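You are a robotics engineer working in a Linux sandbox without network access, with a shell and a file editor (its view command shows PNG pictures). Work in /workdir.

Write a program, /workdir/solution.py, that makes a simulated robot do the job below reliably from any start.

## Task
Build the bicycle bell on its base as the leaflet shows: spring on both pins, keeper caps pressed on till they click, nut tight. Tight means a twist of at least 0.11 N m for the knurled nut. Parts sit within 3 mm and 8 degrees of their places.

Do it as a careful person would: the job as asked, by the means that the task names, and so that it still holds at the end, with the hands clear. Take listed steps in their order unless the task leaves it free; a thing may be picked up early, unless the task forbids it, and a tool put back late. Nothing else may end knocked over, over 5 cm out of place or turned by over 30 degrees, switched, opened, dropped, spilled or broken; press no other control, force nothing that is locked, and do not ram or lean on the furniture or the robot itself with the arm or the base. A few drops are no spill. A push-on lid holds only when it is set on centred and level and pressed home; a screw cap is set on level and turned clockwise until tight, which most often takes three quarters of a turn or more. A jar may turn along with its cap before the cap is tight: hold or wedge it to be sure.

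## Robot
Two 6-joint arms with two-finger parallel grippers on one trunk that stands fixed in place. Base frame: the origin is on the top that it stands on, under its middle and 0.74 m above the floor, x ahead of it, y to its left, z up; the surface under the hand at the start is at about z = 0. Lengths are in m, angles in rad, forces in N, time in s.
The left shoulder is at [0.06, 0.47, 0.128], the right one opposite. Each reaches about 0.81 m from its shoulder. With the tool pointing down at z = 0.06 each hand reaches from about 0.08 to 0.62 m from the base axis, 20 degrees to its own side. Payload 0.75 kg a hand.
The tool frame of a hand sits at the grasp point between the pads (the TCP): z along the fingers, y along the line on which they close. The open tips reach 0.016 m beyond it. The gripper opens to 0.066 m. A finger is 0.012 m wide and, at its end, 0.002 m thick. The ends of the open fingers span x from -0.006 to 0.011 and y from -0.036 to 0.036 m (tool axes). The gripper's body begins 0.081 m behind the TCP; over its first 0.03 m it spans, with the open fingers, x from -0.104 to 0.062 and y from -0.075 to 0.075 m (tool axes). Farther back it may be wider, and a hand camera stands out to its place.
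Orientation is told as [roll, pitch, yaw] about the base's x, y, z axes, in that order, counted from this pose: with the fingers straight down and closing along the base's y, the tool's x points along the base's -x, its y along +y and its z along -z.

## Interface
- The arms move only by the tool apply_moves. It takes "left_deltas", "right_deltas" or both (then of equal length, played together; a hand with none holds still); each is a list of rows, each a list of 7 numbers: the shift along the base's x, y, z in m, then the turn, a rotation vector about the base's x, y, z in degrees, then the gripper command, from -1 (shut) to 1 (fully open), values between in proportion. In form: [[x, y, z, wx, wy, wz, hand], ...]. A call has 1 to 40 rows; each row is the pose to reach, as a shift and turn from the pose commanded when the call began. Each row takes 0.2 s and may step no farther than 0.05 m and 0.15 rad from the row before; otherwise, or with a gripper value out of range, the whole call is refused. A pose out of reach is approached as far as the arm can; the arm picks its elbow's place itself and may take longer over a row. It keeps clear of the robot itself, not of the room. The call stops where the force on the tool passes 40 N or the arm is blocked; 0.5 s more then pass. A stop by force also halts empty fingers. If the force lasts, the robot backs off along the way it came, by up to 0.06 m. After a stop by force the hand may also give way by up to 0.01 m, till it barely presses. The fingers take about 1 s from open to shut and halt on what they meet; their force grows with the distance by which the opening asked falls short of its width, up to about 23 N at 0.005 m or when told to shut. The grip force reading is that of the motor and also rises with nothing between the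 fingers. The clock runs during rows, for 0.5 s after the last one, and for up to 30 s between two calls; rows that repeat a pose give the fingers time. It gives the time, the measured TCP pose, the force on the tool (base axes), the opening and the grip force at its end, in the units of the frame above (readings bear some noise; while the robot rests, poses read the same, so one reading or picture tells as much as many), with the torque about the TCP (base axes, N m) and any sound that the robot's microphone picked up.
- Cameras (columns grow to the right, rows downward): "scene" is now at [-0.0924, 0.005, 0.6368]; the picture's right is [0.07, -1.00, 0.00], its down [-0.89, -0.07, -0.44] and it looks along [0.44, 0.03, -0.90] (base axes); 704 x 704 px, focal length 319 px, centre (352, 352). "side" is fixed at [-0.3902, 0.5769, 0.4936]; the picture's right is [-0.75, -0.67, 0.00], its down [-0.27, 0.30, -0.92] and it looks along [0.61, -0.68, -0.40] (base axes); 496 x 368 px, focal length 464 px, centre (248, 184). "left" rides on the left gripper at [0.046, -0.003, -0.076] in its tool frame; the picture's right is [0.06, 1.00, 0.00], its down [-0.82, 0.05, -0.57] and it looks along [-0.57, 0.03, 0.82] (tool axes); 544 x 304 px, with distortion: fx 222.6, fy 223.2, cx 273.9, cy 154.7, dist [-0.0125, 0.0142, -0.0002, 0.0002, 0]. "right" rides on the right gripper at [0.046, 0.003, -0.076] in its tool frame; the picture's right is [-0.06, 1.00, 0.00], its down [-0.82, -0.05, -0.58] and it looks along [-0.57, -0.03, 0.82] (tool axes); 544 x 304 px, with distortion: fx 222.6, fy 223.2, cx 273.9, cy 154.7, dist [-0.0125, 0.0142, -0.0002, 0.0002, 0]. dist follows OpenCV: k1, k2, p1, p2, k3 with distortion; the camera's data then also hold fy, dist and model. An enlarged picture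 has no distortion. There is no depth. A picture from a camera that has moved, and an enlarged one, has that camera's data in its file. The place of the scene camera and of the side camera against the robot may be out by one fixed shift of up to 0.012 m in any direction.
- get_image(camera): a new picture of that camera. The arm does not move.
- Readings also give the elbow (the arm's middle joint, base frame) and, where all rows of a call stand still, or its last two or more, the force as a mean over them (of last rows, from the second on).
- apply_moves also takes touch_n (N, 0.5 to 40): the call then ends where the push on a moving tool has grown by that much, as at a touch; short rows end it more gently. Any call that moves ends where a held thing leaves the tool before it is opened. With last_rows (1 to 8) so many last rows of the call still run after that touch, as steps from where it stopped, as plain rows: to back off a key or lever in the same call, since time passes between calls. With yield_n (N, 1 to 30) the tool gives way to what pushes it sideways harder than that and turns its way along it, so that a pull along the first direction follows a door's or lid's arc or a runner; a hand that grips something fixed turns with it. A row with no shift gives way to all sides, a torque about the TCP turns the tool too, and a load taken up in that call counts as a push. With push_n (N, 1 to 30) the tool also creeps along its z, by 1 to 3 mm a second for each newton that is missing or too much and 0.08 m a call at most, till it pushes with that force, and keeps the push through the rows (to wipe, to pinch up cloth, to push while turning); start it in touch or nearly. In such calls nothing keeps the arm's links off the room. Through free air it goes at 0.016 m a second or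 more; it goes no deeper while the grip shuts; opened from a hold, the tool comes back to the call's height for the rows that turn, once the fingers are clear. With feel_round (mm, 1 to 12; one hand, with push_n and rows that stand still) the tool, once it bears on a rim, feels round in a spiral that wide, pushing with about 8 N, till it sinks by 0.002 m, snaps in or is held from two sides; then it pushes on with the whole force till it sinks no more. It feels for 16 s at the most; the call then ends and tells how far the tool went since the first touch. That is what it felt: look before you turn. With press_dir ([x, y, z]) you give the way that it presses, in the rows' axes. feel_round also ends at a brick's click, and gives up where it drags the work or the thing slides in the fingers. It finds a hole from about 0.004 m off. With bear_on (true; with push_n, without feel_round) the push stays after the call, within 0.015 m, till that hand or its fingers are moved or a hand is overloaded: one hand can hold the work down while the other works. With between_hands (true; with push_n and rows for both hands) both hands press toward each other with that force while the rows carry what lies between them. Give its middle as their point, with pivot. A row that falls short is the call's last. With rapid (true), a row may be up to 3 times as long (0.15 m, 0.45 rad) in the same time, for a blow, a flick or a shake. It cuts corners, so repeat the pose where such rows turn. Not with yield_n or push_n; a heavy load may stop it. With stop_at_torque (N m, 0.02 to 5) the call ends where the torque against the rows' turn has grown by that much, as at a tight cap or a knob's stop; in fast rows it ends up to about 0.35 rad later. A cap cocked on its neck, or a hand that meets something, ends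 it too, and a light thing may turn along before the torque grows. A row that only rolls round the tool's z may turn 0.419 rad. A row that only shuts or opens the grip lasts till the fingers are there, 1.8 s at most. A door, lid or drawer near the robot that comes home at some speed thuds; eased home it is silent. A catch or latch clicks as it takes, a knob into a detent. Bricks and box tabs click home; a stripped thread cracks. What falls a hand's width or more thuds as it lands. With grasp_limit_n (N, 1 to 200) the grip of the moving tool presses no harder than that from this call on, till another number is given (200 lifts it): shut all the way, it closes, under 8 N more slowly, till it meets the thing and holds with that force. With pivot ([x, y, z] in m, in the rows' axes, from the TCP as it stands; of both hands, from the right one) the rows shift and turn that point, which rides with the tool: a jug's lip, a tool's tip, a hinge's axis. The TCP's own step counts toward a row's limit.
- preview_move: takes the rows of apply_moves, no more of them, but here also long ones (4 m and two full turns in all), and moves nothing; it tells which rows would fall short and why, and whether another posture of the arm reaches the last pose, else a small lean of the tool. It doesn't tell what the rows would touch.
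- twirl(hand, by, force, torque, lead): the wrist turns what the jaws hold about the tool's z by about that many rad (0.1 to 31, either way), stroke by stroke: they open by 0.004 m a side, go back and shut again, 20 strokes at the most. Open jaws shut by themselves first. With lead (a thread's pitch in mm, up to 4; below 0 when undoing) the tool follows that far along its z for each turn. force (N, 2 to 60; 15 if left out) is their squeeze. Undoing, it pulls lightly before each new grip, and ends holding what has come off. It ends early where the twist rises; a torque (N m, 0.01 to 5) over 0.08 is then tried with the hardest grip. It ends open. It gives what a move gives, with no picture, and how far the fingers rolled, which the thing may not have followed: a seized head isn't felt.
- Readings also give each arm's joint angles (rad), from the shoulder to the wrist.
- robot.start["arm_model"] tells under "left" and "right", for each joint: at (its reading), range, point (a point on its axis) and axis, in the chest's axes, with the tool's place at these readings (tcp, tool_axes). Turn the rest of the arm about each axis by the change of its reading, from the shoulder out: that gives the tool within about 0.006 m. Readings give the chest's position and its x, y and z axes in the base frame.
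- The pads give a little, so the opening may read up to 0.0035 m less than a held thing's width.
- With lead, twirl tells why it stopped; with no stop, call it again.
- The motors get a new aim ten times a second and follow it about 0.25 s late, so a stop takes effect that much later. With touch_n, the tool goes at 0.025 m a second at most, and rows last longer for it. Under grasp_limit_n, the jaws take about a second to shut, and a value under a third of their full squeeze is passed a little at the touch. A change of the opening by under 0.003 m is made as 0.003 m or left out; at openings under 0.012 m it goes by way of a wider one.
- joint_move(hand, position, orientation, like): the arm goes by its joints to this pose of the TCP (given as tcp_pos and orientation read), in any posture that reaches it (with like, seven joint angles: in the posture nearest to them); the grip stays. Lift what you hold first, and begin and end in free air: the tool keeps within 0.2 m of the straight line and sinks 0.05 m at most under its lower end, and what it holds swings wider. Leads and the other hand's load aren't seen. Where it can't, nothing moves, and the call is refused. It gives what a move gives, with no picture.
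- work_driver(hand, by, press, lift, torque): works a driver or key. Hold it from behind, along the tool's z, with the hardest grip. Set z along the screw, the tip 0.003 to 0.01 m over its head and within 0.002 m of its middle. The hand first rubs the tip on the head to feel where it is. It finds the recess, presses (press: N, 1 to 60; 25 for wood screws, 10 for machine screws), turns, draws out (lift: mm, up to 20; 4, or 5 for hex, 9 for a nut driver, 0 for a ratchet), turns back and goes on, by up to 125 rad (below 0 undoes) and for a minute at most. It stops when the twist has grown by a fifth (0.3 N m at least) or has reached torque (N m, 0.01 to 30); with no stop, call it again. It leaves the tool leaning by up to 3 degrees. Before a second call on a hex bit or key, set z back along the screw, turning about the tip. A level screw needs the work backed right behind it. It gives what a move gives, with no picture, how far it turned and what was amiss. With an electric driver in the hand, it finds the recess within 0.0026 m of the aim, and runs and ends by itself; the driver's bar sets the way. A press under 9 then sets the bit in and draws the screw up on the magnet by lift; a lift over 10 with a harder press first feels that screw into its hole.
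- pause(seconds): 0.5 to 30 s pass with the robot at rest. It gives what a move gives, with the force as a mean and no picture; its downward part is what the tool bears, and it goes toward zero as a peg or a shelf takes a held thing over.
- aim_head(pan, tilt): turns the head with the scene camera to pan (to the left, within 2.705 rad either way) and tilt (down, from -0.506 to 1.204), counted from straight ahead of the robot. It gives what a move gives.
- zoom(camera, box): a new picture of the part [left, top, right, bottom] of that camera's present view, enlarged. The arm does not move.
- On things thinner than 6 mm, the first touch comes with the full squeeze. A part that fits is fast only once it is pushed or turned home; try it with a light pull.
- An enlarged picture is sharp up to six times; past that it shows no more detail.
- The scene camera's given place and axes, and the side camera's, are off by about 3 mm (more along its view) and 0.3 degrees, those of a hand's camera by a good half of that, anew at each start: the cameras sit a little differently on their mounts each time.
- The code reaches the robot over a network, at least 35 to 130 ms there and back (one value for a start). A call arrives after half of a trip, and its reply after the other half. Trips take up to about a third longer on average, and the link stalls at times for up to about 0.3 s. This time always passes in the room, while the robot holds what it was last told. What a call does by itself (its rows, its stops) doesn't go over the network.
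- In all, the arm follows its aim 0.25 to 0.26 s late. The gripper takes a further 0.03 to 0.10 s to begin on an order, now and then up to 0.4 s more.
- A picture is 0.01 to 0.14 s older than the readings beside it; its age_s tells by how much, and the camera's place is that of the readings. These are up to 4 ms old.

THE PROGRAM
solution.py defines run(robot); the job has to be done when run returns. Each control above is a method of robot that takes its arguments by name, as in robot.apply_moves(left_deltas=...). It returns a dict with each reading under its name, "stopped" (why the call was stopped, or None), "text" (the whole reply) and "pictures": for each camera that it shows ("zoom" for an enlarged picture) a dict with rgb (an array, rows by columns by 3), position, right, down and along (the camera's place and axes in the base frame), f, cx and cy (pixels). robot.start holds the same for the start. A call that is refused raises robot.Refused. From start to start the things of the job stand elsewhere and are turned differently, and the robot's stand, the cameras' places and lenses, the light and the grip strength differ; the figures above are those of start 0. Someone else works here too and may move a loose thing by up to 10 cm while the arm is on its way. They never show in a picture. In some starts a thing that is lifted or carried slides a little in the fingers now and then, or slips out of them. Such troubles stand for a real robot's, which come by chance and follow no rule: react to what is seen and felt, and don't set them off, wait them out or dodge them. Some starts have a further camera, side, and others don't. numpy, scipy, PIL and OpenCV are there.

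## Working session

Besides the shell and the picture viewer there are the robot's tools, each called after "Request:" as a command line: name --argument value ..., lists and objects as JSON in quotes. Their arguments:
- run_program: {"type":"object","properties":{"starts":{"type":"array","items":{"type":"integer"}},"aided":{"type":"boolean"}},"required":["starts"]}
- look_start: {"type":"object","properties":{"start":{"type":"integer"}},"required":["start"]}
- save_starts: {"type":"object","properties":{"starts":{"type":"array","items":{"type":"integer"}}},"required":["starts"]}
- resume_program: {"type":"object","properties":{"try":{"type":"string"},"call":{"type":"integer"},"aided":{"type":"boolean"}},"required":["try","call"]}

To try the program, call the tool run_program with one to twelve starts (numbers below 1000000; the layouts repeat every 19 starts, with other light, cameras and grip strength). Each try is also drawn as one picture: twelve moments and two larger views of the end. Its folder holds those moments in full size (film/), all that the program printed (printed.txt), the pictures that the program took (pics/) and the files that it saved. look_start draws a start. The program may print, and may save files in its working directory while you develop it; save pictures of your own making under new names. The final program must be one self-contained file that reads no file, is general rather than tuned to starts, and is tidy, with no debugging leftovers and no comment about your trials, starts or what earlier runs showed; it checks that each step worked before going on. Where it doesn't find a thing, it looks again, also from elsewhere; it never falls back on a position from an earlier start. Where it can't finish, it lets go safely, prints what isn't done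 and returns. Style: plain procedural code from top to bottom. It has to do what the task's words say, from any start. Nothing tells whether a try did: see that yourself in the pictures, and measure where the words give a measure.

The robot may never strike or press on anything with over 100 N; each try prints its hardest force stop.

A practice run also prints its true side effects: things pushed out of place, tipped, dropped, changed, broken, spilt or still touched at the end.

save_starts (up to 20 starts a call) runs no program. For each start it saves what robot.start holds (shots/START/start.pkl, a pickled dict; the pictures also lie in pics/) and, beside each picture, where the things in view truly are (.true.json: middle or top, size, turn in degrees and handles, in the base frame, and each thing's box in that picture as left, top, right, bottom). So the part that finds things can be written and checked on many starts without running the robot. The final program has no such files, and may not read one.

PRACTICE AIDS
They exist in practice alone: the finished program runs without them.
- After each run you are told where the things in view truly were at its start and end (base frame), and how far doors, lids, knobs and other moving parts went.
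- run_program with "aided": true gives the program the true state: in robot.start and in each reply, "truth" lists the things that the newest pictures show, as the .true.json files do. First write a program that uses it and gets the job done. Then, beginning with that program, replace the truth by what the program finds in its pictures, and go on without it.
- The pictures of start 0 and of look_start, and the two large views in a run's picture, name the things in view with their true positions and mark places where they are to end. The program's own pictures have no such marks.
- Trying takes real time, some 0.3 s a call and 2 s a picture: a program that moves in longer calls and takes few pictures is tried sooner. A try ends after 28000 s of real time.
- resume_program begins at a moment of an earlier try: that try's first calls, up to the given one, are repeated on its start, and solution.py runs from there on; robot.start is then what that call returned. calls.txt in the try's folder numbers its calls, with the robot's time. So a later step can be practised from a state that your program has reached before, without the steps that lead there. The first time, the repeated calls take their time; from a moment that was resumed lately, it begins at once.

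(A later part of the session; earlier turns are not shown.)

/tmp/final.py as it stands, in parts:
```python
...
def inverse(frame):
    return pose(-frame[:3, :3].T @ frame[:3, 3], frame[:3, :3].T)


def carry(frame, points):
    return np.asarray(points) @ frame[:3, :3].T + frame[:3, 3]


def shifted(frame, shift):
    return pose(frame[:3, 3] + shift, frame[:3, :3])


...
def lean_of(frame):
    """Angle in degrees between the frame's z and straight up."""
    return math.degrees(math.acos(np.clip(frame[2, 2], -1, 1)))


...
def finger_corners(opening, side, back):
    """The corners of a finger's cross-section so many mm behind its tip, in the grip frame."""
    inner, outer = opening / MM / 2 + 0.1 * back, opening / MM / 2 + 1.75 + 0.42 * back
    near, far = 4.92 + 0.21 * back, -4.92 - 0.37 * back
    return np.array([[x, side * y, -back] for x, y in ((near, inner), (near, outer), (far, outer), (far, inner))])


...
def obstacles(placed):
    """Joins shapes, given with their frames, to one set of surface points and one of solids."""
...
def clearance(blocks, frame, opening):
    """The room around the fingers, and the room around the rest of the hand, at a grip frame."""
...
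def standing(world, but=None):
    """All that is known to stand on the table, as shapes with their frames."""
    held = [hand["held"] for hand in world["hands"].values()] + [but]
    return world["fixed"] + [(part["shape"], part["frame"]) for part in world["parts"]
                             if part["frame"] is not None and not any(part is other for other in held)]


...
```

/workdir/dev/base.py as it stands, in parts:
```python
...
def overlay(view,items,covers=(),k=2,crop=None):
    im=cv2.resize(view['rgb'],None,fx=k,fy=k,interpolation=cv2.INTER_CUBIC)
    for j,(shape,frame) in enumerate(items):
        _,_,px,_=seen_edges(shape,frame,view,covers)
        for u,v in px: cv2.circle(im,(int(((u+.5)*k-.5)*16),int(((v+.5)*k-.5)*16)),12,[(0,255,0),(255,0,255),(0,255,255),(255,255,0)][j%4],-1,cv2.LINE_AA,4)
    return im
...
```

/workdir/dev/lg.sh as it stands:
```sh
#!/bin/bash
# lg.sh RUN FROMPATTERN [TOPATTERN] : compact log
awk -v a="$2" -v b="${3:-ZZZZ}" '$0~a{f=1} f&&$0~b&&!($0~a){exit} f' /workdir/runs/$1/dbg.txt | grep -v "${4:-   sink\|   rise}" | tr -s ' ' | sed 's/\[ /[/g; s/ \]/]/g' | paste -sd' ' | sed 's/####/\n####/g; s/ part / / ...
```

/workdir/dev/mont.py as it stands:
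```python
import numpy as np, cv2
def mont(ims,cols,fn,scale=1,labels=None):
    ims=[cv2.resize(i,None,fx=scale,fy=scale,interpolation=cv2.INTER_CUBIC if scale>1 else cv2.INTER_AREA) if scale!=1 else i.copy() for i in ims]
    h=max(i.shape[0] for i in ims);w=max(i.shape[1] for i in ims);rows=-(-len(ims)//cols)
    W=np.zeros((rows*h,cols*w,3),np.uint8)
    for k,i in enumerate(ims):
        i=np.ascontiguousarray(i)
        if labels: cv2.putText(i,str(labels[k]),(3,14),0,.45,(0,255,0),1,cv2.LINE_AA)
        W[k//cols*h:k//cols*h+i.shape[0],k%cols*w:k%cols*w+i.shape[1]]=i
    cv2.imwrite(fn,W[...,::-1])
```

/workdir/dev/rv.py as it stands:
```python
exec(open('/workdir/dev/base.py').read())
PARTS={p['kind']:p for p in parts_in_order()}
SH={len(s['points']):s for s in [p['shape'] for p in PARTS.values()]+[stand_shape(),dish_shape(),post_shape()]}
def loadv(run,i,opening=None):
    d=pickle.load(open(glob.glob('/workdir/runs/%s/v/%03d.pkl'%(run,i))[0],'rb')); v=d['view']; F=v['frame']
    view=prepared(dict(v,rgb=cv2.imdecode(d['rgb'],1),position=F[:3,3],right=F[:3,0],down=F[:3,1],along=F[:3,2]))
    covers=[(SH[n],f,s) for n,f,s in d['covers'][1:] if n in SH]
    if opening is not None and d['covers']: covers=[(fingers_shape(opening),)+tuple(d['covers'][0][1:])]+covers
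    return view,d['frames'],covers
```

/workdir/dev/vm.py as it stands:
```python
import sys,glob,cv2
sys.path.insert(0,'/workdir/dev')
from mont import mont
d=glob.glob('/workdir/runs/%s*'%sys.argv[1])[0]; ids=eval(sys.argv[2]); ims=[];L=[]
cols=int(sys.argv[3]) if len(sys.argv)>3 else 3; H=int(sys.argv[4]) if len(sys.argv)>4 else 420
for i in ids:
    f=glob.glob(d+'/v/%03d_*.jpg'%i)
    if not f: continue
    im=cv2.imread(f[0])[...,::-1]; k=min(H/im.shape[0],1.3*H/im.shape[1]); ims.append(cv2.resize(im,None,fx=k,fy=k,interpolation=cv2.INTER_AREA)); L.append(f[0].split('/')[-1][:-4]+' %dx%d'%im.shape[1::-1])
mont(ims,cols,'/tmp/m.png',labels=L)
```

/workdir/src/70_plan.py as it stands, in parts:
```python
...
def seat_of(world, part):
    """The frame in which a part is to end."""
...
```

```bash
cd /workdir; cat > /tmp/a.py <<'E'
exec(open('/workdir/dev/rv.py').read())
def ck(run,label):
    n=[int(l.split()[2]) for l in open('/workdir/runs/%s/dbg.txt'%run) if l.startswith('#### checkpoint') and label in l][0]
    return pickle.load(open('/workdir/runs/%s/ck_%d.pkl'%(run,n),'rb'))[0]
ims=[]
for run,label,vi,op,dz in (('029_start9','spring',44,.038,0),('029_start3','first ring',107,.0167,None)):
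    w=ck(run,label); view,fr,cov=loadv(run,vi,op); G=cov[0][1]; p=[q for q in w['parts'] if q['name']==label][0]
    print('part in grip',carry(inverse(G),fr[0][:3,3])*1e3, 'lean',lean_of(G))
    if dz is None:
        G=seat_of(w,p)[:3,3]+[0,0,.0085]-fr[0][:3,3]; G=shifted(cov[0][1],G)
    B=inverse(w['bell'])@G
    print('grip in bell',B[:3,3]*1e3,B[:3,:3].T)
    for side in (-1,1): print(carry(B,finger_corners(op,side,0)*MM)*1e3)
    for s,F in standing(w,p)[1:]:
        for k,so in enumerate(s['solids']):
            c=clearance(obstacles([(dict(solids=[so]),F)]),G,op)
            if min(c)<.003: print(len(s['solids']),k,np.round(c,4),carry(inverse(w['bell'])@F,so['corners']).mean(0)*1e3)
    ims.append(overlay(view,[(p['shape'],fr[0]),(cov[0][0],cov[0][1])],k=2))
ims.append(cv2.imread(glob.glob('/workdir/runs/029_start9/v/045*.jpg')[0])[...,::-1]);ims.append(cv2.imread(glob.glob('/workdir/runs/029_start3/v/108*.jpg')[0])[...,::-1])
mont(ims,2,'/tmp/m.png',scale=.7)
E
python /tmp/a.py
```

```text
part in grip [ 0.759  0.659 -6.926] lean 168.33502232905633
grip in bell [ -0.364 -20.596   3.059] [[ 0.074  0.978 -0.196]
 [ 0.996 -0.081 -0.027]
 [-0.042 -0.193 -0.98 ]]
[[-18.929 -14.246   2.604]
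 [-20.673 -14.104   2.651]
 [-21.403 -23.726   4.58 ]
 [-19.66  -23.868   4.533]]
[[ 18.932 -17.325   1.586]
 [ 20.676 -17.467   1.539]
 [ 19.945 -27.088   3.468]
 [ 18.202 -26.947   3.515]]
37 0 [0.002 0.075] [-0.  -0.  -1.5]
37 5 [0.001 0.071] [ 22.658 -28.231   1.75 ]
37 27 [-0.001  0.072] [ 17.  -20.    1.3]
37 28 [0.    0.073] [ 17.  -20.    4.8]
37 29 [0.001 0.08 ] [ 17.   -20.     7.75]
9 3 [0.    0.071] [-19.583  -9.742   1.11 ]
9 4 [0.    0.072] [-15.899 -17.401   1.04 ]
9 5 [0.002 0.074] [-15.955 -17.46    4.539]
9 6 [0.002 0.081] [-15.994 -17.506   7.538]
part in grip [ 1.944  0.815 -2.223] lean 167.01436989777454
grip in bell [-23.555   1.206  20.569] [[ 0.973  0.014 -0.229]
 [ 0.014 -1.    -0.001]
 [-0.229 -0.002 -0.973]]
[[-18.881   9.623  19.453]
 [-18.905  11.373  19.455]
 [-28.482  11.238  21.711]
 [-28.458   9.488  21.709]]
[[-18.652  -7.076  19.429]
 [-18.628  -8.826  19.427]
 [-28.205  -8.96   21.682]
 [-28.229  -7.21   21.685]]
```

View /tmp/m.png

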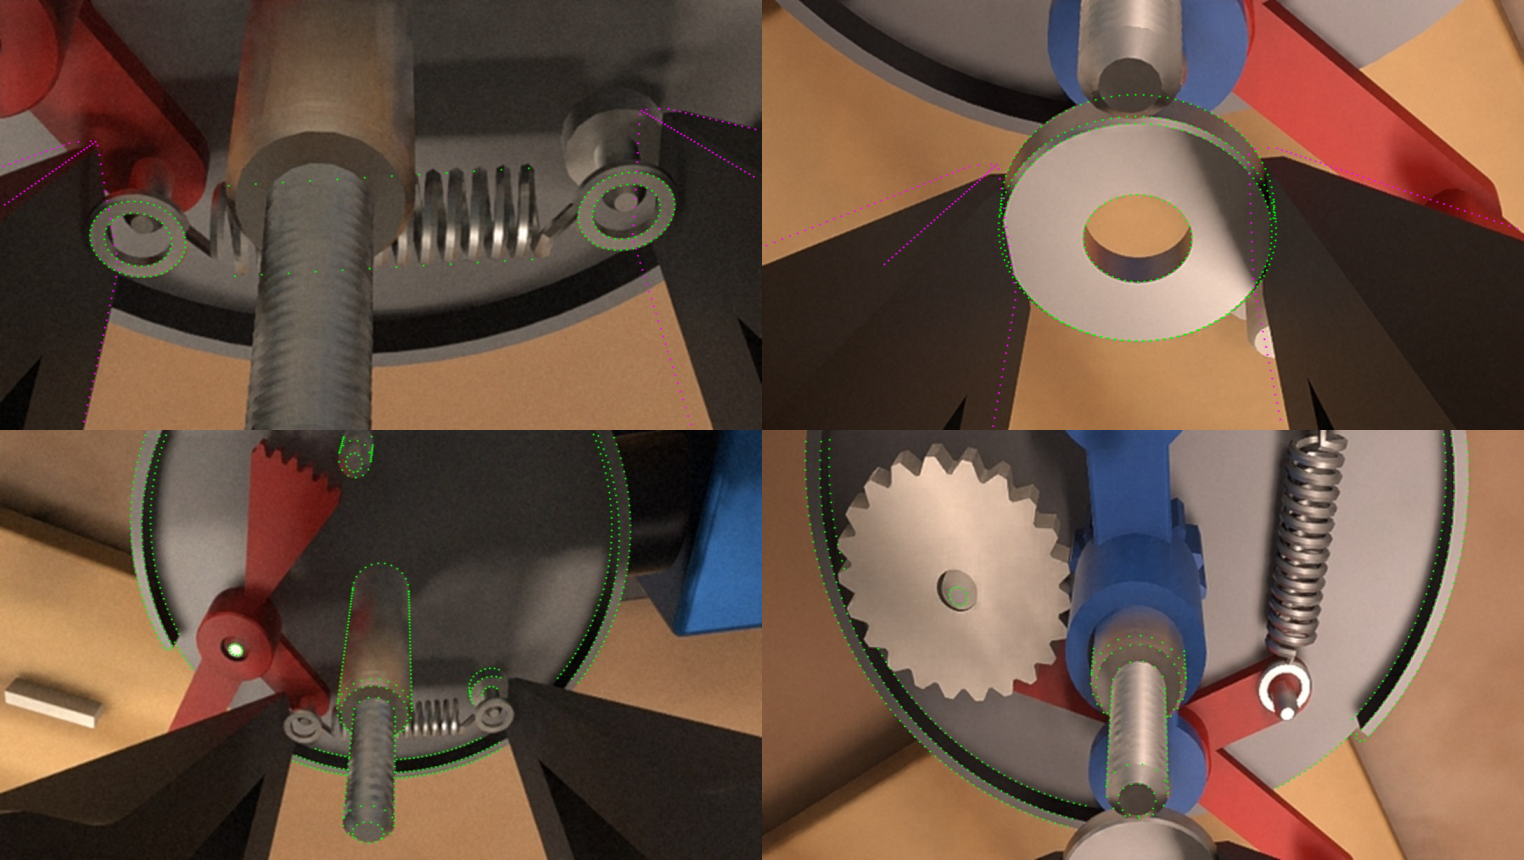

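```bash
cd /workdir; sed -n '138,172p' runs/029_start9/dbg.txt | tr -s ' ' | cut -c1-150 | sed 's/\[ /[/g; s/ \]/]/g' | paste -sd'|' | cut -c1-3000; echo; for s in 0 1 3 7 8 12; do echo "-- $s"; bash dev/lg.sh 029_start$s "plan spring" "rise" | cut -c1-700; done; python dev/vm.py 029_start9 "range(30,36)" 3 380
```

```text
== plan spring right -12.0| travel left 0 0.02 3.0 [32.1 121.78]| travel right 0.2 0.2 -1.52 [121.72 24.31]| [v30 spring]| part spring 0.67 [1.24 4.92 5.11 0.48 0.47 -0.39]| sink 13.7 [3.11 2.29 -28.89] [0.57 -0.04 0.17]| sink 9.1 [-2.29 1.24 -21.93] [-0.55 0.22 0.35]| sink 6.9 [0.19 -0.66 -14.] [0.08 0.12 -0.1]| sink 4.5 [-0.24 -0.8 -10.31] [-0.05 0.13 -0.23]| sink 4.5 [0.29 -0.01 -4.9] [0.06 0.13 -0.38]| sink 4.4 [-0.37 0.1 -1.7] [0.06 0.13 -0.33]| [v31 spring]| part spring 0.64 [0.12 -0.19 -0.47 0.24 -0.19 0.44]| sink 5.3 [-0.25 -0.02 -9.98] [0.15 -0.11 0.2]| sink 3.5 [0.11 0.01 -6.47] [0.31 -0.06 0.22]| sink 3.0 [-0.38 -0.18 -3.58] [0.25 -0.16 0.22]| sink 3.6 [0.52 0.11 1.23] [0.39 -0.11 0.02]| [v32 spring]| part spring 0.65 [0.02 -0.19 0.08 -0.18 -0.51 0.25]| sink 3.7 [-0.92 -0.12 -8.19] [-0.27 -0.47 0.4]| sink 2.9 [-1.18 0.79 -5.99] [-0.2 -0.31 0.17]| sink 2.1 [-0.08 0.46 -1.59] [-0.03 -0.15 0.29]| sink 1.6 [1.36 0.4 2.12] [0.12 -0.1 0.2]| shut 39.7| [v33 spring]| part spring 0.63 [-0.73 -1.47 0.06 -0.37 0.01 0.19]| rise [0.28 3.86 7.82] [0.49 -0.22 -0.17] [-0.9, -5.6, -3.2]| rise [-0.25 2.03 9.51] [0.1 -0.12 -0.25] [0.5, 4.4, -2.8]| rise [-0.66 0.47 15.2] [-0.07 -0.09 -0.17] [1.3, 7.6, -2.8]| rise [-0.01 -0.67 24.99] [-0.5 0.02 -0.09] [-0.8, -0.1, -4.4]| rise [0.32 1.1 36.59] [-0.29 -0.03 -0.28] [0.2, 0.3, -3.5]| [v34 spring]| part spring 0.61 [0.11 -0.29 0.44 0.11 -0.19 0.19]| travel right 0.2 0.2 -2.24 [23.64 13.2]| [v35 spring]

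-- 0
== plan spring left 12.0 travel left 0.2 0.2 -6.65 [24.3 36.71] v36 spring 0.78 [-0.55 6.51 -0.96 0.34 0.33 1.24] v37 spring 0.58 [1.25 -0.38 -0.11 0.2 -0.19 0.58] v38 spring 0.72 [0.35 -0.33 0.24 0.33 -0.7 0.12] shut 39.4 v39 spring 0.73 [-0.02 -0.5 0.19 0.07 -0.77 0.08]
-- 1
== plan spring left 12.0 travel left 0.2 0.2 -3.75 [24.66 28.81] v34 spring 0.75 [0.83 -2.8 3.19 0.16 0.28 -0.07] v35 spring 0.7 [-0.19 0.46 -0.29 -1. -0.23 0.1] v36 spring 0.69 [-0.29 -0.17 -0.12 0.05 -0.52 0.01] shut 39.3 v37 spring 0.71 [0.01 -0.12 0.41 0.29 -0.53 0.02]
-- 3
== plan spring left -12.0 travel left 0.04 0.04 3.0 [22.24 52.09] v29 spring 0.63 [-3.06 -1.52 -1.72 -0.45 0.08 0.73] v30 spring 0.61 [0.98 1.06 0.45 -0.15 -0.03 0.63] v31 spring 0.63 [-0.12 0.5 -0.08 0.02 -0.56 -0.04] shut 39.4 v32 spring 0.58 [-0.15 0.83 0.25 0.26 -0.35 0.29]
-- 7
== plan spring left 36.0 travel left 0.04 0.1 0.27 [20.25 20.74] v30 spring 0.72 [-6.2 -2.17 3.14 0.56 0.3 0.03] v31 spring 0.74 [0.52 -1.11 -0.11 0.6 0.19 0.18] v32 spring 0.64 [-0.09 -1.7 0.05 0.36 -0.09 0.05] shut 39.4 v33 spring 0.63 [0.2 0.04 -0.11 -0.12 -0.17 0.05]
-- 8
== plan spring right -12.0 travel right 0.1 0.17 3.0 [17.54 26.53] v40 spring 0.61 [-2.32 -5.76 -1.44 -0.68 -0.58 0.62] v41 spring 0.64 [-0.42 1.42 0.17 -0.14 0.7 0.72] v42 spring 0.6 [0.05 -0.02 0.26 -0.12 0.53 0.2] shut 39.4 v43 spring 0.59 [-0.37 -1.12 -0.23 -0.65 0.44 0.34]
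-- 12
== plan spring left 12.0 travel left 0.2 0.2 -0.99 [22.34 29.06] v31 spring 0.79 [-1.23 -2.3 2.54 0.19 0.12 -0.53] v32 spring 0.78 [-0.26 0.87 -0.3 -0.33 0.06 0.06] v33 spring 0.77 [-0.05 0.71 -0.32 -0.25 -0.1 0.06] shut 39.4 v34 spring 0.75 [0.61 0.54 0.63 -0.47 -0.29 0.02]
```

View /tmp/m.png

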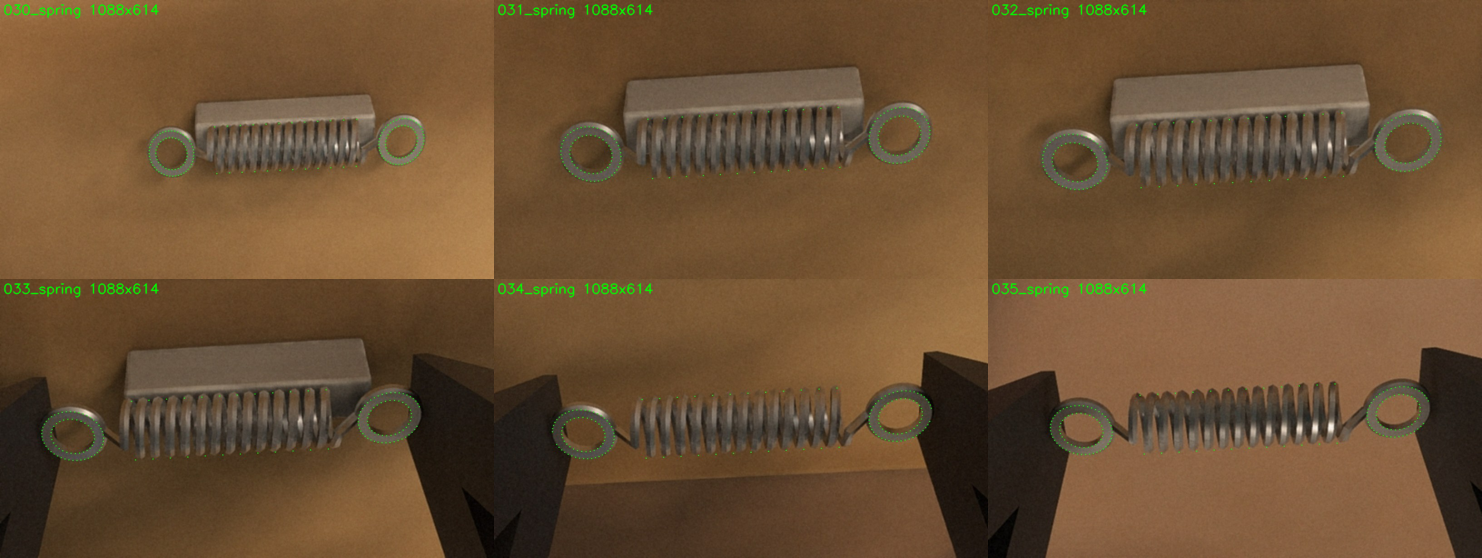

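```bash
cd /workdir; sed -n '852,932p' runs/029_start1/dbg.txt | grep -v "   sink" | tr -s ' ' | cut -c1-170 | sed 's/\[ /[/g; s/ \]/]/g; s/REPLY None right hand out of reach, approached as far as the arm can://' | paste -sd'|' | cut -c1-4500; echo;echo; sed -n '40,126p' runs/029_start8/dbg.txt | grep -v "   sink" | tr -s ' ' | cut -c1-210 | sed 's/\[ /[/g; s/ \]/]/g; s/REPLY None right hand out of reach, approached as far as the arm can://' | paste -sd'|' | cut -c1-6000
```

```text
#### checkpoint 712 first ring t=742| travel left 0.2 0.2 -8.91 [33.32 34.63]| [v150 around]| around 0.37 1277 [-3.06 1.71 -0.55 0.46 0.33 0.57]| [v151 identify]| identify first ring left [264.6 50.89 2.28] 6.09 0.62|== plan first ring right 24.0| travel left 0.1 0.04 0.16 [33.52 115.41]| travel right 0.2 0.2 -1.21 [121.4 8.99]| [v152 around]| around 0.61 614 [1.21 -2.44 -0.01 -0.76 -0.03 -0.36]| [v153 ring]| part first ring 0.54 [-1.22 -0.1 -1.4 -0.31 -0.46 0.32]| [v154 ring]| part first ring 0.61 [-0. 0.16 1. 1.57 1.93 -1.42]| [v155 ring]| part first ring 0.72 [0.01 -0.03 -0.31 0.07 -3.71 -0.48]| shut 15.6| [v156 ring]| part first ring 0.81 [0.88 -0.25 0.72 -0.06 -3.32 0.71]| rise [0.06 1.75 2.07] [0.27 0.12 -0.13] [-0.8, -3.1, -2.8]| rise [0.07 1.33 2.48] [0.16 0.12 -0.05] [0.8, 2.8, -3.3]| rise [-0.03 -0.17 2.59] [-0.27 0.11 0.02] [0.3, 2.8, -3.8]| rise [-0.23 -1.33 3.39] [-0.43 0.11 -0.09] [-0.4, 1.0, -4.4]| rise [0.6 0.5 7.31] [-0.38 -0.01 -0.02] [-0.6, -1.0, -3.7]| rise [0.6 -0.24 13.71] [-0.48 -0.01 -0.06] [-0.1, 1.6, -3.6]| rise [0.46 -0.04 25.39] [-0.38 0.12 -0.24] [0.3, 0.8, -4.7]| rise [-0.09 0.4 32.86] [-0.49 0.3 -0.39] [1.1, 0.5, -3.5]| rise [0.03 1.14 35.67] [-0.38 0.24 -0.35] [0.7, 4.2, -3.7]| [v157 ring]| part first ring 0.66 [0.12 -0.17 -0.27 0.57 -0.1 -0.19]| travel right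 0.2 0.2 -9.66 [11.15 16.69]| REPLY stopped in row 19 (right hand): the force on the tool passed its limit at 40 N (the readings are from after the stop); the commanded pose is now the measured one s|MISHAP first ring stopped in row 19 (right hand): the force on the tool passed its limit at 40 N (the readings are from after the stop); the commanded pose is now the mea| rise [0.68 2.29 -11.81] [-1.57 0.67 0.35] [5.6, 12.0, 12.0]| rise [2.19 5.19 -17.3] [-1.9 0.96 0.24] [0.8, 1.4, -3.8]| rise [1.58 3.35 -16.] [-2.06 1.01 0.24] [0.7, 1.9, -1.9]| rise [0.05 0.87 -13.5] [-2.29 1.09 0.23] [1.2, 1.8, -2.8]| rise [-0.82 -1.19 -9.9] [-2.18 1.01 0.23] [-0.3, 1.4, -2.7]|  row 1 (row 1: joint 5 at its end (1 is at the shoulder); short by 0.004 m and 0.0 rad)| rise [-0.82 -1.29 -9.9] [-2.18 1.01 0.23] [1.1, 1.6, -1.8]|  row 1 (row 1: joint 5 at its end (1 is at the shoulder); short by 0.003 m and 0.0 rad)| rise [-0.94 -1.41 -9.4] [-2.21 1.06 0.35] [1.5, 2.3, -2.7]| rise [-1.12 -2.08 -8.8] [-2.11 0.98 0.35] [0.1, 1.9, -2.7]|  row 1 (row 1: joint 5 at its end (1 is at the shoulder); short by 0.005 m and 0.0 rad)| rise [-1.12 -2.08 -8.5] [-2.11 0.98 0.35] [0.5, 2.1, -1.8]|  row 1 (row 1: the arm is stretched; short by 0.004 m and 0.0 rad)| rise [-1.12 -2.18 -8.3] [-2.11 0.98 0.35] [0.6, 1.4, -1.7]| rise [-0.93 -1.95 -7.9] [-2.01 1.03 0.36] [0.5, 2.4, -2.0]|  row 1 (row 1: joint 5 at its end (1 is at the shoulder); short by 0.006 m and 0.0 rad)| rise [-0.9 -2.02 -7.6] [-1.95 0.93 0.24] [1.2, 2.1, -2.3]|  row 1 (row 1: joint 5 at its end (1 is at the shoulder); short by 0.003 m and 0.0 rad)| rise [-1.1 -2.42 -7.2] [-1.95 0.93 0.24] [-0.1, 2.4, -2.8]|  row 1 (row 1: the arm is stretched; short by 0.003 m and 0.0 rad)| rise [-0.86 -2.84 -5.5] [-1.7 0.8 0.24] [1.2, 1.8, -3.1]| put down [160.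 0. -0.3] 0.0| travel right 0 0.02 3.0 [115.52 30.98]| REPLY stopped in row 19 (right hand): the held thing left the tool; the commanded pose is now the measured one heard: thud | stopped in row 19 (right hand): the held thi|MISHAP first ring stopped in row 19 (right hand): the held thing left the tool; the commanded pose is now the measured one| rise [-0. 1.37 -0.89] [-0.11 0. -0.] [-2.5, -11.5, -2.6]| rise [-0.19 0.38 1.65] [-0.4 -0.05 -0.05] [-3.7, -11.8, -2.8]| rise [-0.24 0.17 2.96] [-0.46 0.07 -0.18] [-1.9, -9.6, -2.9]| rise [-0.13 0.32 7.33] [-0.28 0.06 -0.07] [-3.2, -11.1, -3.6]| rise [-0.13 0.85 13.32] [-0.17 0.06 -0.07] [-3.9, -11.3, -3.4]| rise [-0.34 -0.82 23.45] [-0.4 0.07 -0.13] [-2.8, -11.7, -4.5]| rise [0.37 1.05 38.42] [-0.17 0.06 -0.07] [-2.6, -11.8, -5.0]


#### checkpoint 37 way t=57| travel right 0.04 0.1 0.04 [40.26 16.74]| [v14 around]| around 0.42 1540 [1.57 -1.25 0.93 0.19 0.42 1.28]| [v15 identify]| identify nut right [69.32 -35.05 6.9] 0.0 0.69|== relay nut right -54.0| travel right 0.2 0.2 -10.18 [14.69 30.29]| [v16 around]| around 0.41 931 [-5.74 0.68 -0.01 -0.2 3.21 4.85]| [v17 nut]| part nut 0.52 [-1.85 1.19 0.04 1.39 -0.04 0.01]| [v18 nut]| part nut 0.48 [-1.85 -2.8 -1.89 -0.39 0.01 0.1]| [v19 nut]| part nut 0.05 [1.38 0.09 2.28 -0.4 1.19 0.26]|MISHAP nut it was not at its place|  row 1 (row 1: the arm would meet the robot's body; short by 0.011 m and 0.017 rad)| rise [0.32 1.5 0.9] [-0. 0. -0.11] [0.0, -4.1, -1.7]| rise [0.17 1.37 0.67] [-0.12 0.13 0.02] [-0.3, 2.7, -2.6]|  row 1 (row 1: the arm would meet the robot's body; short by 0.003 m and 0.0 rad)| rise [0.18 1.4 0.8] [-0. 0.14 -0.04] [0.8, 2.5, -3.1]|  row 1 (row 1: the arm would meet the robot's body; short by 0.003 m and 0.0 rad)| rise [0.18 1.5 0.9] [-0. 0.14 -0.04] [0.9, 1.1, -1.8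]|  row 1 (row 1: the arm would meet the robot's body; short by 0.003 m and 0.0 rad)| rise [0.18 1.5 1.] [-0. 0.14 -0.04] [1.2, 1.6, -2.3]|  row 1 (row 1: the arm would meet the robot's body; short by 0.003 m and 0.0 rad)| rise [0.08 1.6 1.2] [-0. 0.14 -0.04] [0.2, 1.7, -2.8]|  row 1 (row 1: the arm would meet the robot's body; short by 0.003 m and 0.0 rad)| rise [0.08 1.6 1.3] [-0. 0.14 -0.04] [0.7, 2.2, -2.9]|  row 1 (row 1: the arm would meet the robot's body; short by 0.003 m and 0.0 rad)| rise [0.08 1.61 1.41] [0.05 0.14 -0.04] [0.4, 1.7, -2.7]|  row 1 (row 1: the arm would meet the robot's body; short by 0.003 m and 0.0 rad)| rise [-0.02 1.81 1.51] [0.05 0.14 -0.04] [1.0, 2.5, -2.3]|  row 1 (row 1: the arm would meet the robot's body; short by 0.003 m and 0.0 rad)| rise [-0.02 1.81 1.61] [0.05 0.14 -0.04] [0.3, 1.6, -2.0]|  row 1 (row 1: the arm would meet the robot's body; short by 0.003 m and 0.0 rad)| rise [-0.02 1.91 1.71] [0.05 0.14 -0.04] [1.3, 0.8, -2.0]|  row 1 (row 1: the arm would meet the robot's body; short by 0.003 m and 0.0 rad)| rise [-0.02 2.01 1.91] [0.05 0.14 -0.04] [1.1, 2.0, -2.7]|  row 1 (row 1: the arm would meet the robot's body; short by 0.003 m and 0.0 rad)| rise [-0.02 2.04 2.03] [0.17 0.14 -0.04] [-0.2, 1.2, -2.1]|  row 1 (row 1: the arm would meet the robot's body; short by 0.003 m and 0.0 rad)| rise [0.18 2.34 2.03] [0.17 0.14 -0.04] [2.1, 2.1, -1.6]|#### checkpoint 82 way t=99| travel right 0.2 0.2 -11.92 [-8.32 -1.16]| REPLY stopped (right hand): the force on the tool passed its limit at 40 N (the readings are from after the stop); the commanded pose is now the measured one stopped (right hand): the force on the tool passed | REPLY stopped (right hand): the force on the tool passed its limit at 40 N (the readings are from after the stop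); the commanded pose is now the measured one stopped (right hand): the force on the tool passed | REPLY stopped (right hand): the force on the tool passed its limit at 40 N (the readings are from after the stop); the commanded pose is now the measured one stopped (right hand): the force on the tool passed | REPLY stopped (right hand): the force on the tool passed its limit at 40 N (the readings are from after the stop); the commanded pose is now the measured one stopped (right hand): the force on the tool passed | [v20 around]| around 0.52 1079 [-1.73 -0.56 -0.27 0.27 0.83 1.72]| [v21 identify]| identify nut right [54.93 -25.72 8.04] 88.38 0.04| [v22 identify]| identify nut right [92.91 -11.52 13.96] 89.04 0.3| [v23 identify]| identify nut right [92.03 -11.33 14.27] 86.33 0.49|MISHAP nut no hand can take it| rise [-0.1 0.5 1.9] [0.01 -0.06 0.1] [-0.3, 0.2, -4.6]| rise [-0.1 0.4 4.3] [0.01 -0.06 0.1] [-0.6, 0.4, -4.4]| rise [0.29 -0.23 7.29] [-0.09 -0.08 0.22] [0.2, 0.4, -5.0]| rise [0.7 0.7 12.9] [0.02 -0.06 0.1] [0.0, -0.4, -4.7]| rise [0.5 0.9 23.6] [0.02 -0.06 0.1] [-0.5, -0.9, -4.1]| rise [0.52 0.47 34.58] [-0.1 -0.08 -0.01] [0.7, -0.5, -4.3]|#### checkpoint 103 way t=137|MISHAP nut it is out of reach| rise [0.36 4.69 20.6] [2.17 -0.15 -0.15] [0.4, 0.2, -3.5]| rise [-0.61 2.11 35.2] [2.22 -0.19 -0.29] [0.0, -0.7, -4.7]|#### checkpoint 105 way t=139|MISHAP nut it is out of reach| rise [0.15 3.68 19.82] [2.16 -0.09 -0.15] [0.6, 0.1, -5.2]| rise [0.26 1.18 35.12] [2.15 -0.09 -0.27] [0.1, 0.2, -4.0]|#### checkpoint 107 lever t=141|== plan lever right 12.0
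```

```bash
cd /workdir; cat dev/ed.py; cat > /tmp/a.py <<'E'
import glob,re,numpy as np,collections
S=collections.defaultdict(list)
for f in glob.glob('/workdir/runs/02[39]*/dbg.txt'):
    L=open(f).read().split('\n'); kind=None
    for i,l in enumerate(L):
        if l.startswith('== plan'): kind=l.split()[-3]
        if l.startswith('  short') and any(x.startswith('  seated') for x in L[i:i+14]):
            j=i-1; m=[]
            while L[j].startswith('   sink'): m.append([float(x) for x in re.findall(r'-?\d+\.?\d*',L[j])][1:4]); j-=1
            m=np.array(m[::-1])
            if len(m):
                k=[q for q in range(1,len(m)) if m[q,2]<m[q-1,2]-1.0]; k=k[-1] if k else max(0,len(m)-3)
                S[kind].append(round(float(np.hypot(m[k:,0],m[k:,1]).max()),1))
for k,v in S.items(): print(k,sorted(v))
E
python /tmp/a.py; sed -n '/^def obstacles/,$p' src/10_geom.py | head -5; sed -n '/^def hidden/,/^def /p;/^def outlines/,/^def /p;/^def add_lathe/,/^def /p;/^def add_solid/,/^def /p' src/10_geom.py; cat src/00_head.py
```

```text
def sub(f,a,b,n=1):
    s=open('/workdir/src/'+f).read(); assert s.count(a)>=1,(f,a); open('/workdir/src/'+f,'w').write(s.replace(a,b) if n==0 else s.replace(a,b,n))
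def between(f,a,b,new):
    s=open('/workdir/src/'+f).read(); i=s.index(a); j=s.index(b,i) if b else len(s); open('/workdir/src/'+f,'w').write(s[:i]+new+s[j:])
lever [0.2, 0.2, 0.4, 0.4, 0.4, 0.4, 0.5, 0.8]
spring [0.4, 0.5, 0.5, 0.5, 0.6, 0.8, 0.8, 0.9, 1.5, 2.1, 4.7]
gear [0.3, 0.4, 0.4, 0.5, 0.5, 0.8]
rotor [0.6, 0.6, 0.7, 0.9, 1.4, 1.9, 2.0]
ring [0.2, 0.6, 0.7, 0.9, 1.1, 1.1, 1.2, 1.3, 1.7, 3.0, 7.0]
cap [0.3, 0.3, 0.4, 0.5, 0.6, 0.8, 0.9, 1.0, 1.2, 1.3]
dome [0.6, 1.0, 1.2, 1.8, 2.0, 3.1]
nut [0.4, 0.6, 1.1, 1.1, 1.1, 1.3]
0.29 [0.9]
1.24 [0.5]
0.4 [0.6]
3.35 [0.8]
0.27 [0.4, 0.5]
1.1 [0.7]
0.71 [0.4]
0.77 [0.5, 1.0]
0.05 [1.0]
0.63 [0.5]
0.3 [0.8]
0.42 [0.6]
0.18 [0.7]
0.26 [0.4]
1.48 [0.5]
0.22 [0.3]
0.04 [0.1, 0.8]
0.55 [1.4]
1.07 [0.4]
1.81 [0.8]
1.21 [0.0]
0.99 [0.9]
1.37 [0.6]
def add_solid(shape, corners):
    corners = np.asarray(corners, float) * MM
    hull, middle = ConvexHull(corners), corners.mean(0)
    radius = np.linalg.norm(corners - middle, axis=1).max()
    spacing = np.clip(radius / 10, 1.2 * MM, 10 * MM)
    skin = np.concatenate([np.linspace(corners[a], corners[b], int(norm(corners[a] - corners[b]) / spacing) + 2)
                           for face in hull.simplices for a, b in zip(face, np.roll(face, 1))])
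    skin = skin[np.unique(np.round(skin / spacing), axis=0, return_index=True)[1]]
    shape["solids"].append(dict(planes=np.unique(hull.equations.round(7), axis=0), corners=corners, skin=skin,
                                middle=middle, radius=radius))


def round_points(x, y, radius, z, count, start=0.0, end=360.0):
def add_lathe(shape, x, y, profile):
    """A turned body; the profile lists (radius, height) from the bottom up."""
    for index, (radius, z) in enumerate(profile):
        rises = index + 1 < len(profile) and profile[index + 1][1] > z
        add_circle(shape, x, y, radius, z, -1 if rises else 1)
        if rises:
            upper, top = profile[index + 1]
            shape["cones"].append((np.eye(3), *np.array([x, y, radius, z, upper, top]) * MM))
            add_solid(shape, np.r_[round_points(x, y, radius, z, 16), round_points(x, y, upper, top, 16)])


def add_tube(shape, radius, start, end, z):
def hidden(shape, frame, eye, points, slack=0.0):
    """Which of the points the shape at this frame hides from the eye."""
    local = inverse(frame)
    eye, points = carry(local, eye), carry(local, points)
    rays = unit(eye - points)
    points = points + 0.3 * MM * rays
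    result = np.zeros(len(points), bool)
    for solid in shape["solids"]:
        apart = np.linalg.norm(np.cross(solid["middle"] - points, rays), axis=1)
        near = np.flatnonzero((apart < solid["radius"] + slack) & ~result)
        if len(near):
            normals = solid["planes"][:, :3].T
            outside = points[near] @ normals + solid["planes"][:, 3] + 0.04 * MM - slack
            rates = rays[near] @ normals
            reach = -outside / np.where(np.abs(rates) < 1e-9, 1e-9, rates)
            enters = np.where(rates < -1e-9, reach, 0).max(1).clip(0)
            leaves = np.where(rates >= -1e-9, reach, np.inf).min(1)
            result[near] = enters < leaves
    return result


def outlines(shape, eye):
def outlines(shape, eye):
    """Points and tangents of all edges and outlines for an eye in the shape's own frame."""
    points, tangents = [shape["points"]], [shape["tangents"]]
    for axes, x, y, r0, z0, r1, z1 in shape["cones"]:
        ex, ey, ez = axes @ eye
        cosine = (r0 + (r1 - r0) * (ez - z0) / (z1 - z0)) / max(math.hypot(ex - x, ey - y), 1e-9)
        if abs(cosine) < 0.98:
            count = max(1, int(round((z1 - z0) / MM) / shape["step"]))
            for sign in (-1, 1):
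                angle = math.atan2(ey - y, ex - x) + sign * math.acos(cosine)
                c, s = math.cos(angle), math.sin(angle)
                low, high = np.array([[x + r0 * c, y + r0 * s, z0], [x + r1 * c, y + r1 * s, z1]]) @ axes
                points.append(low + (high - low) * ((np.arange(count) + 0.5) / count)[:, None])
                tangents.append(np.tile(unit(high - low), (count, 1)))
    for cloud in shape["hulls"]:
        along = unit(cloud.mean(0) - eye)
        first = unit(np.cross(along, [0.31, 0.95, 0.02]))
        angles = np.linspace(0, 2 * np.pi, 120, endpoint=False)[:, None]
        ways = np.cos(angles) * first + np.sin(angles) * np.cross(along, first)
        flat = (cloud - eye) / ((cloud - eye) @ along)[:, None]
        points.append(cloud[(flat @ ways.T).argmax(0)])
        tangents.append(np.cross(along, ways))
    return np.concatenate(points), np.concatenate(tangents)

import itertools
import math

import cv2
import numpy as np
from scipy.spatial import ConvexHull
from scipy.spatial.transform import Rotation

MM = 0.001



class Mishap(Exception):
    """A step did not work."""


def require(condition, complaint):
    if not condition:
        raise Mishap(complaint)
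```

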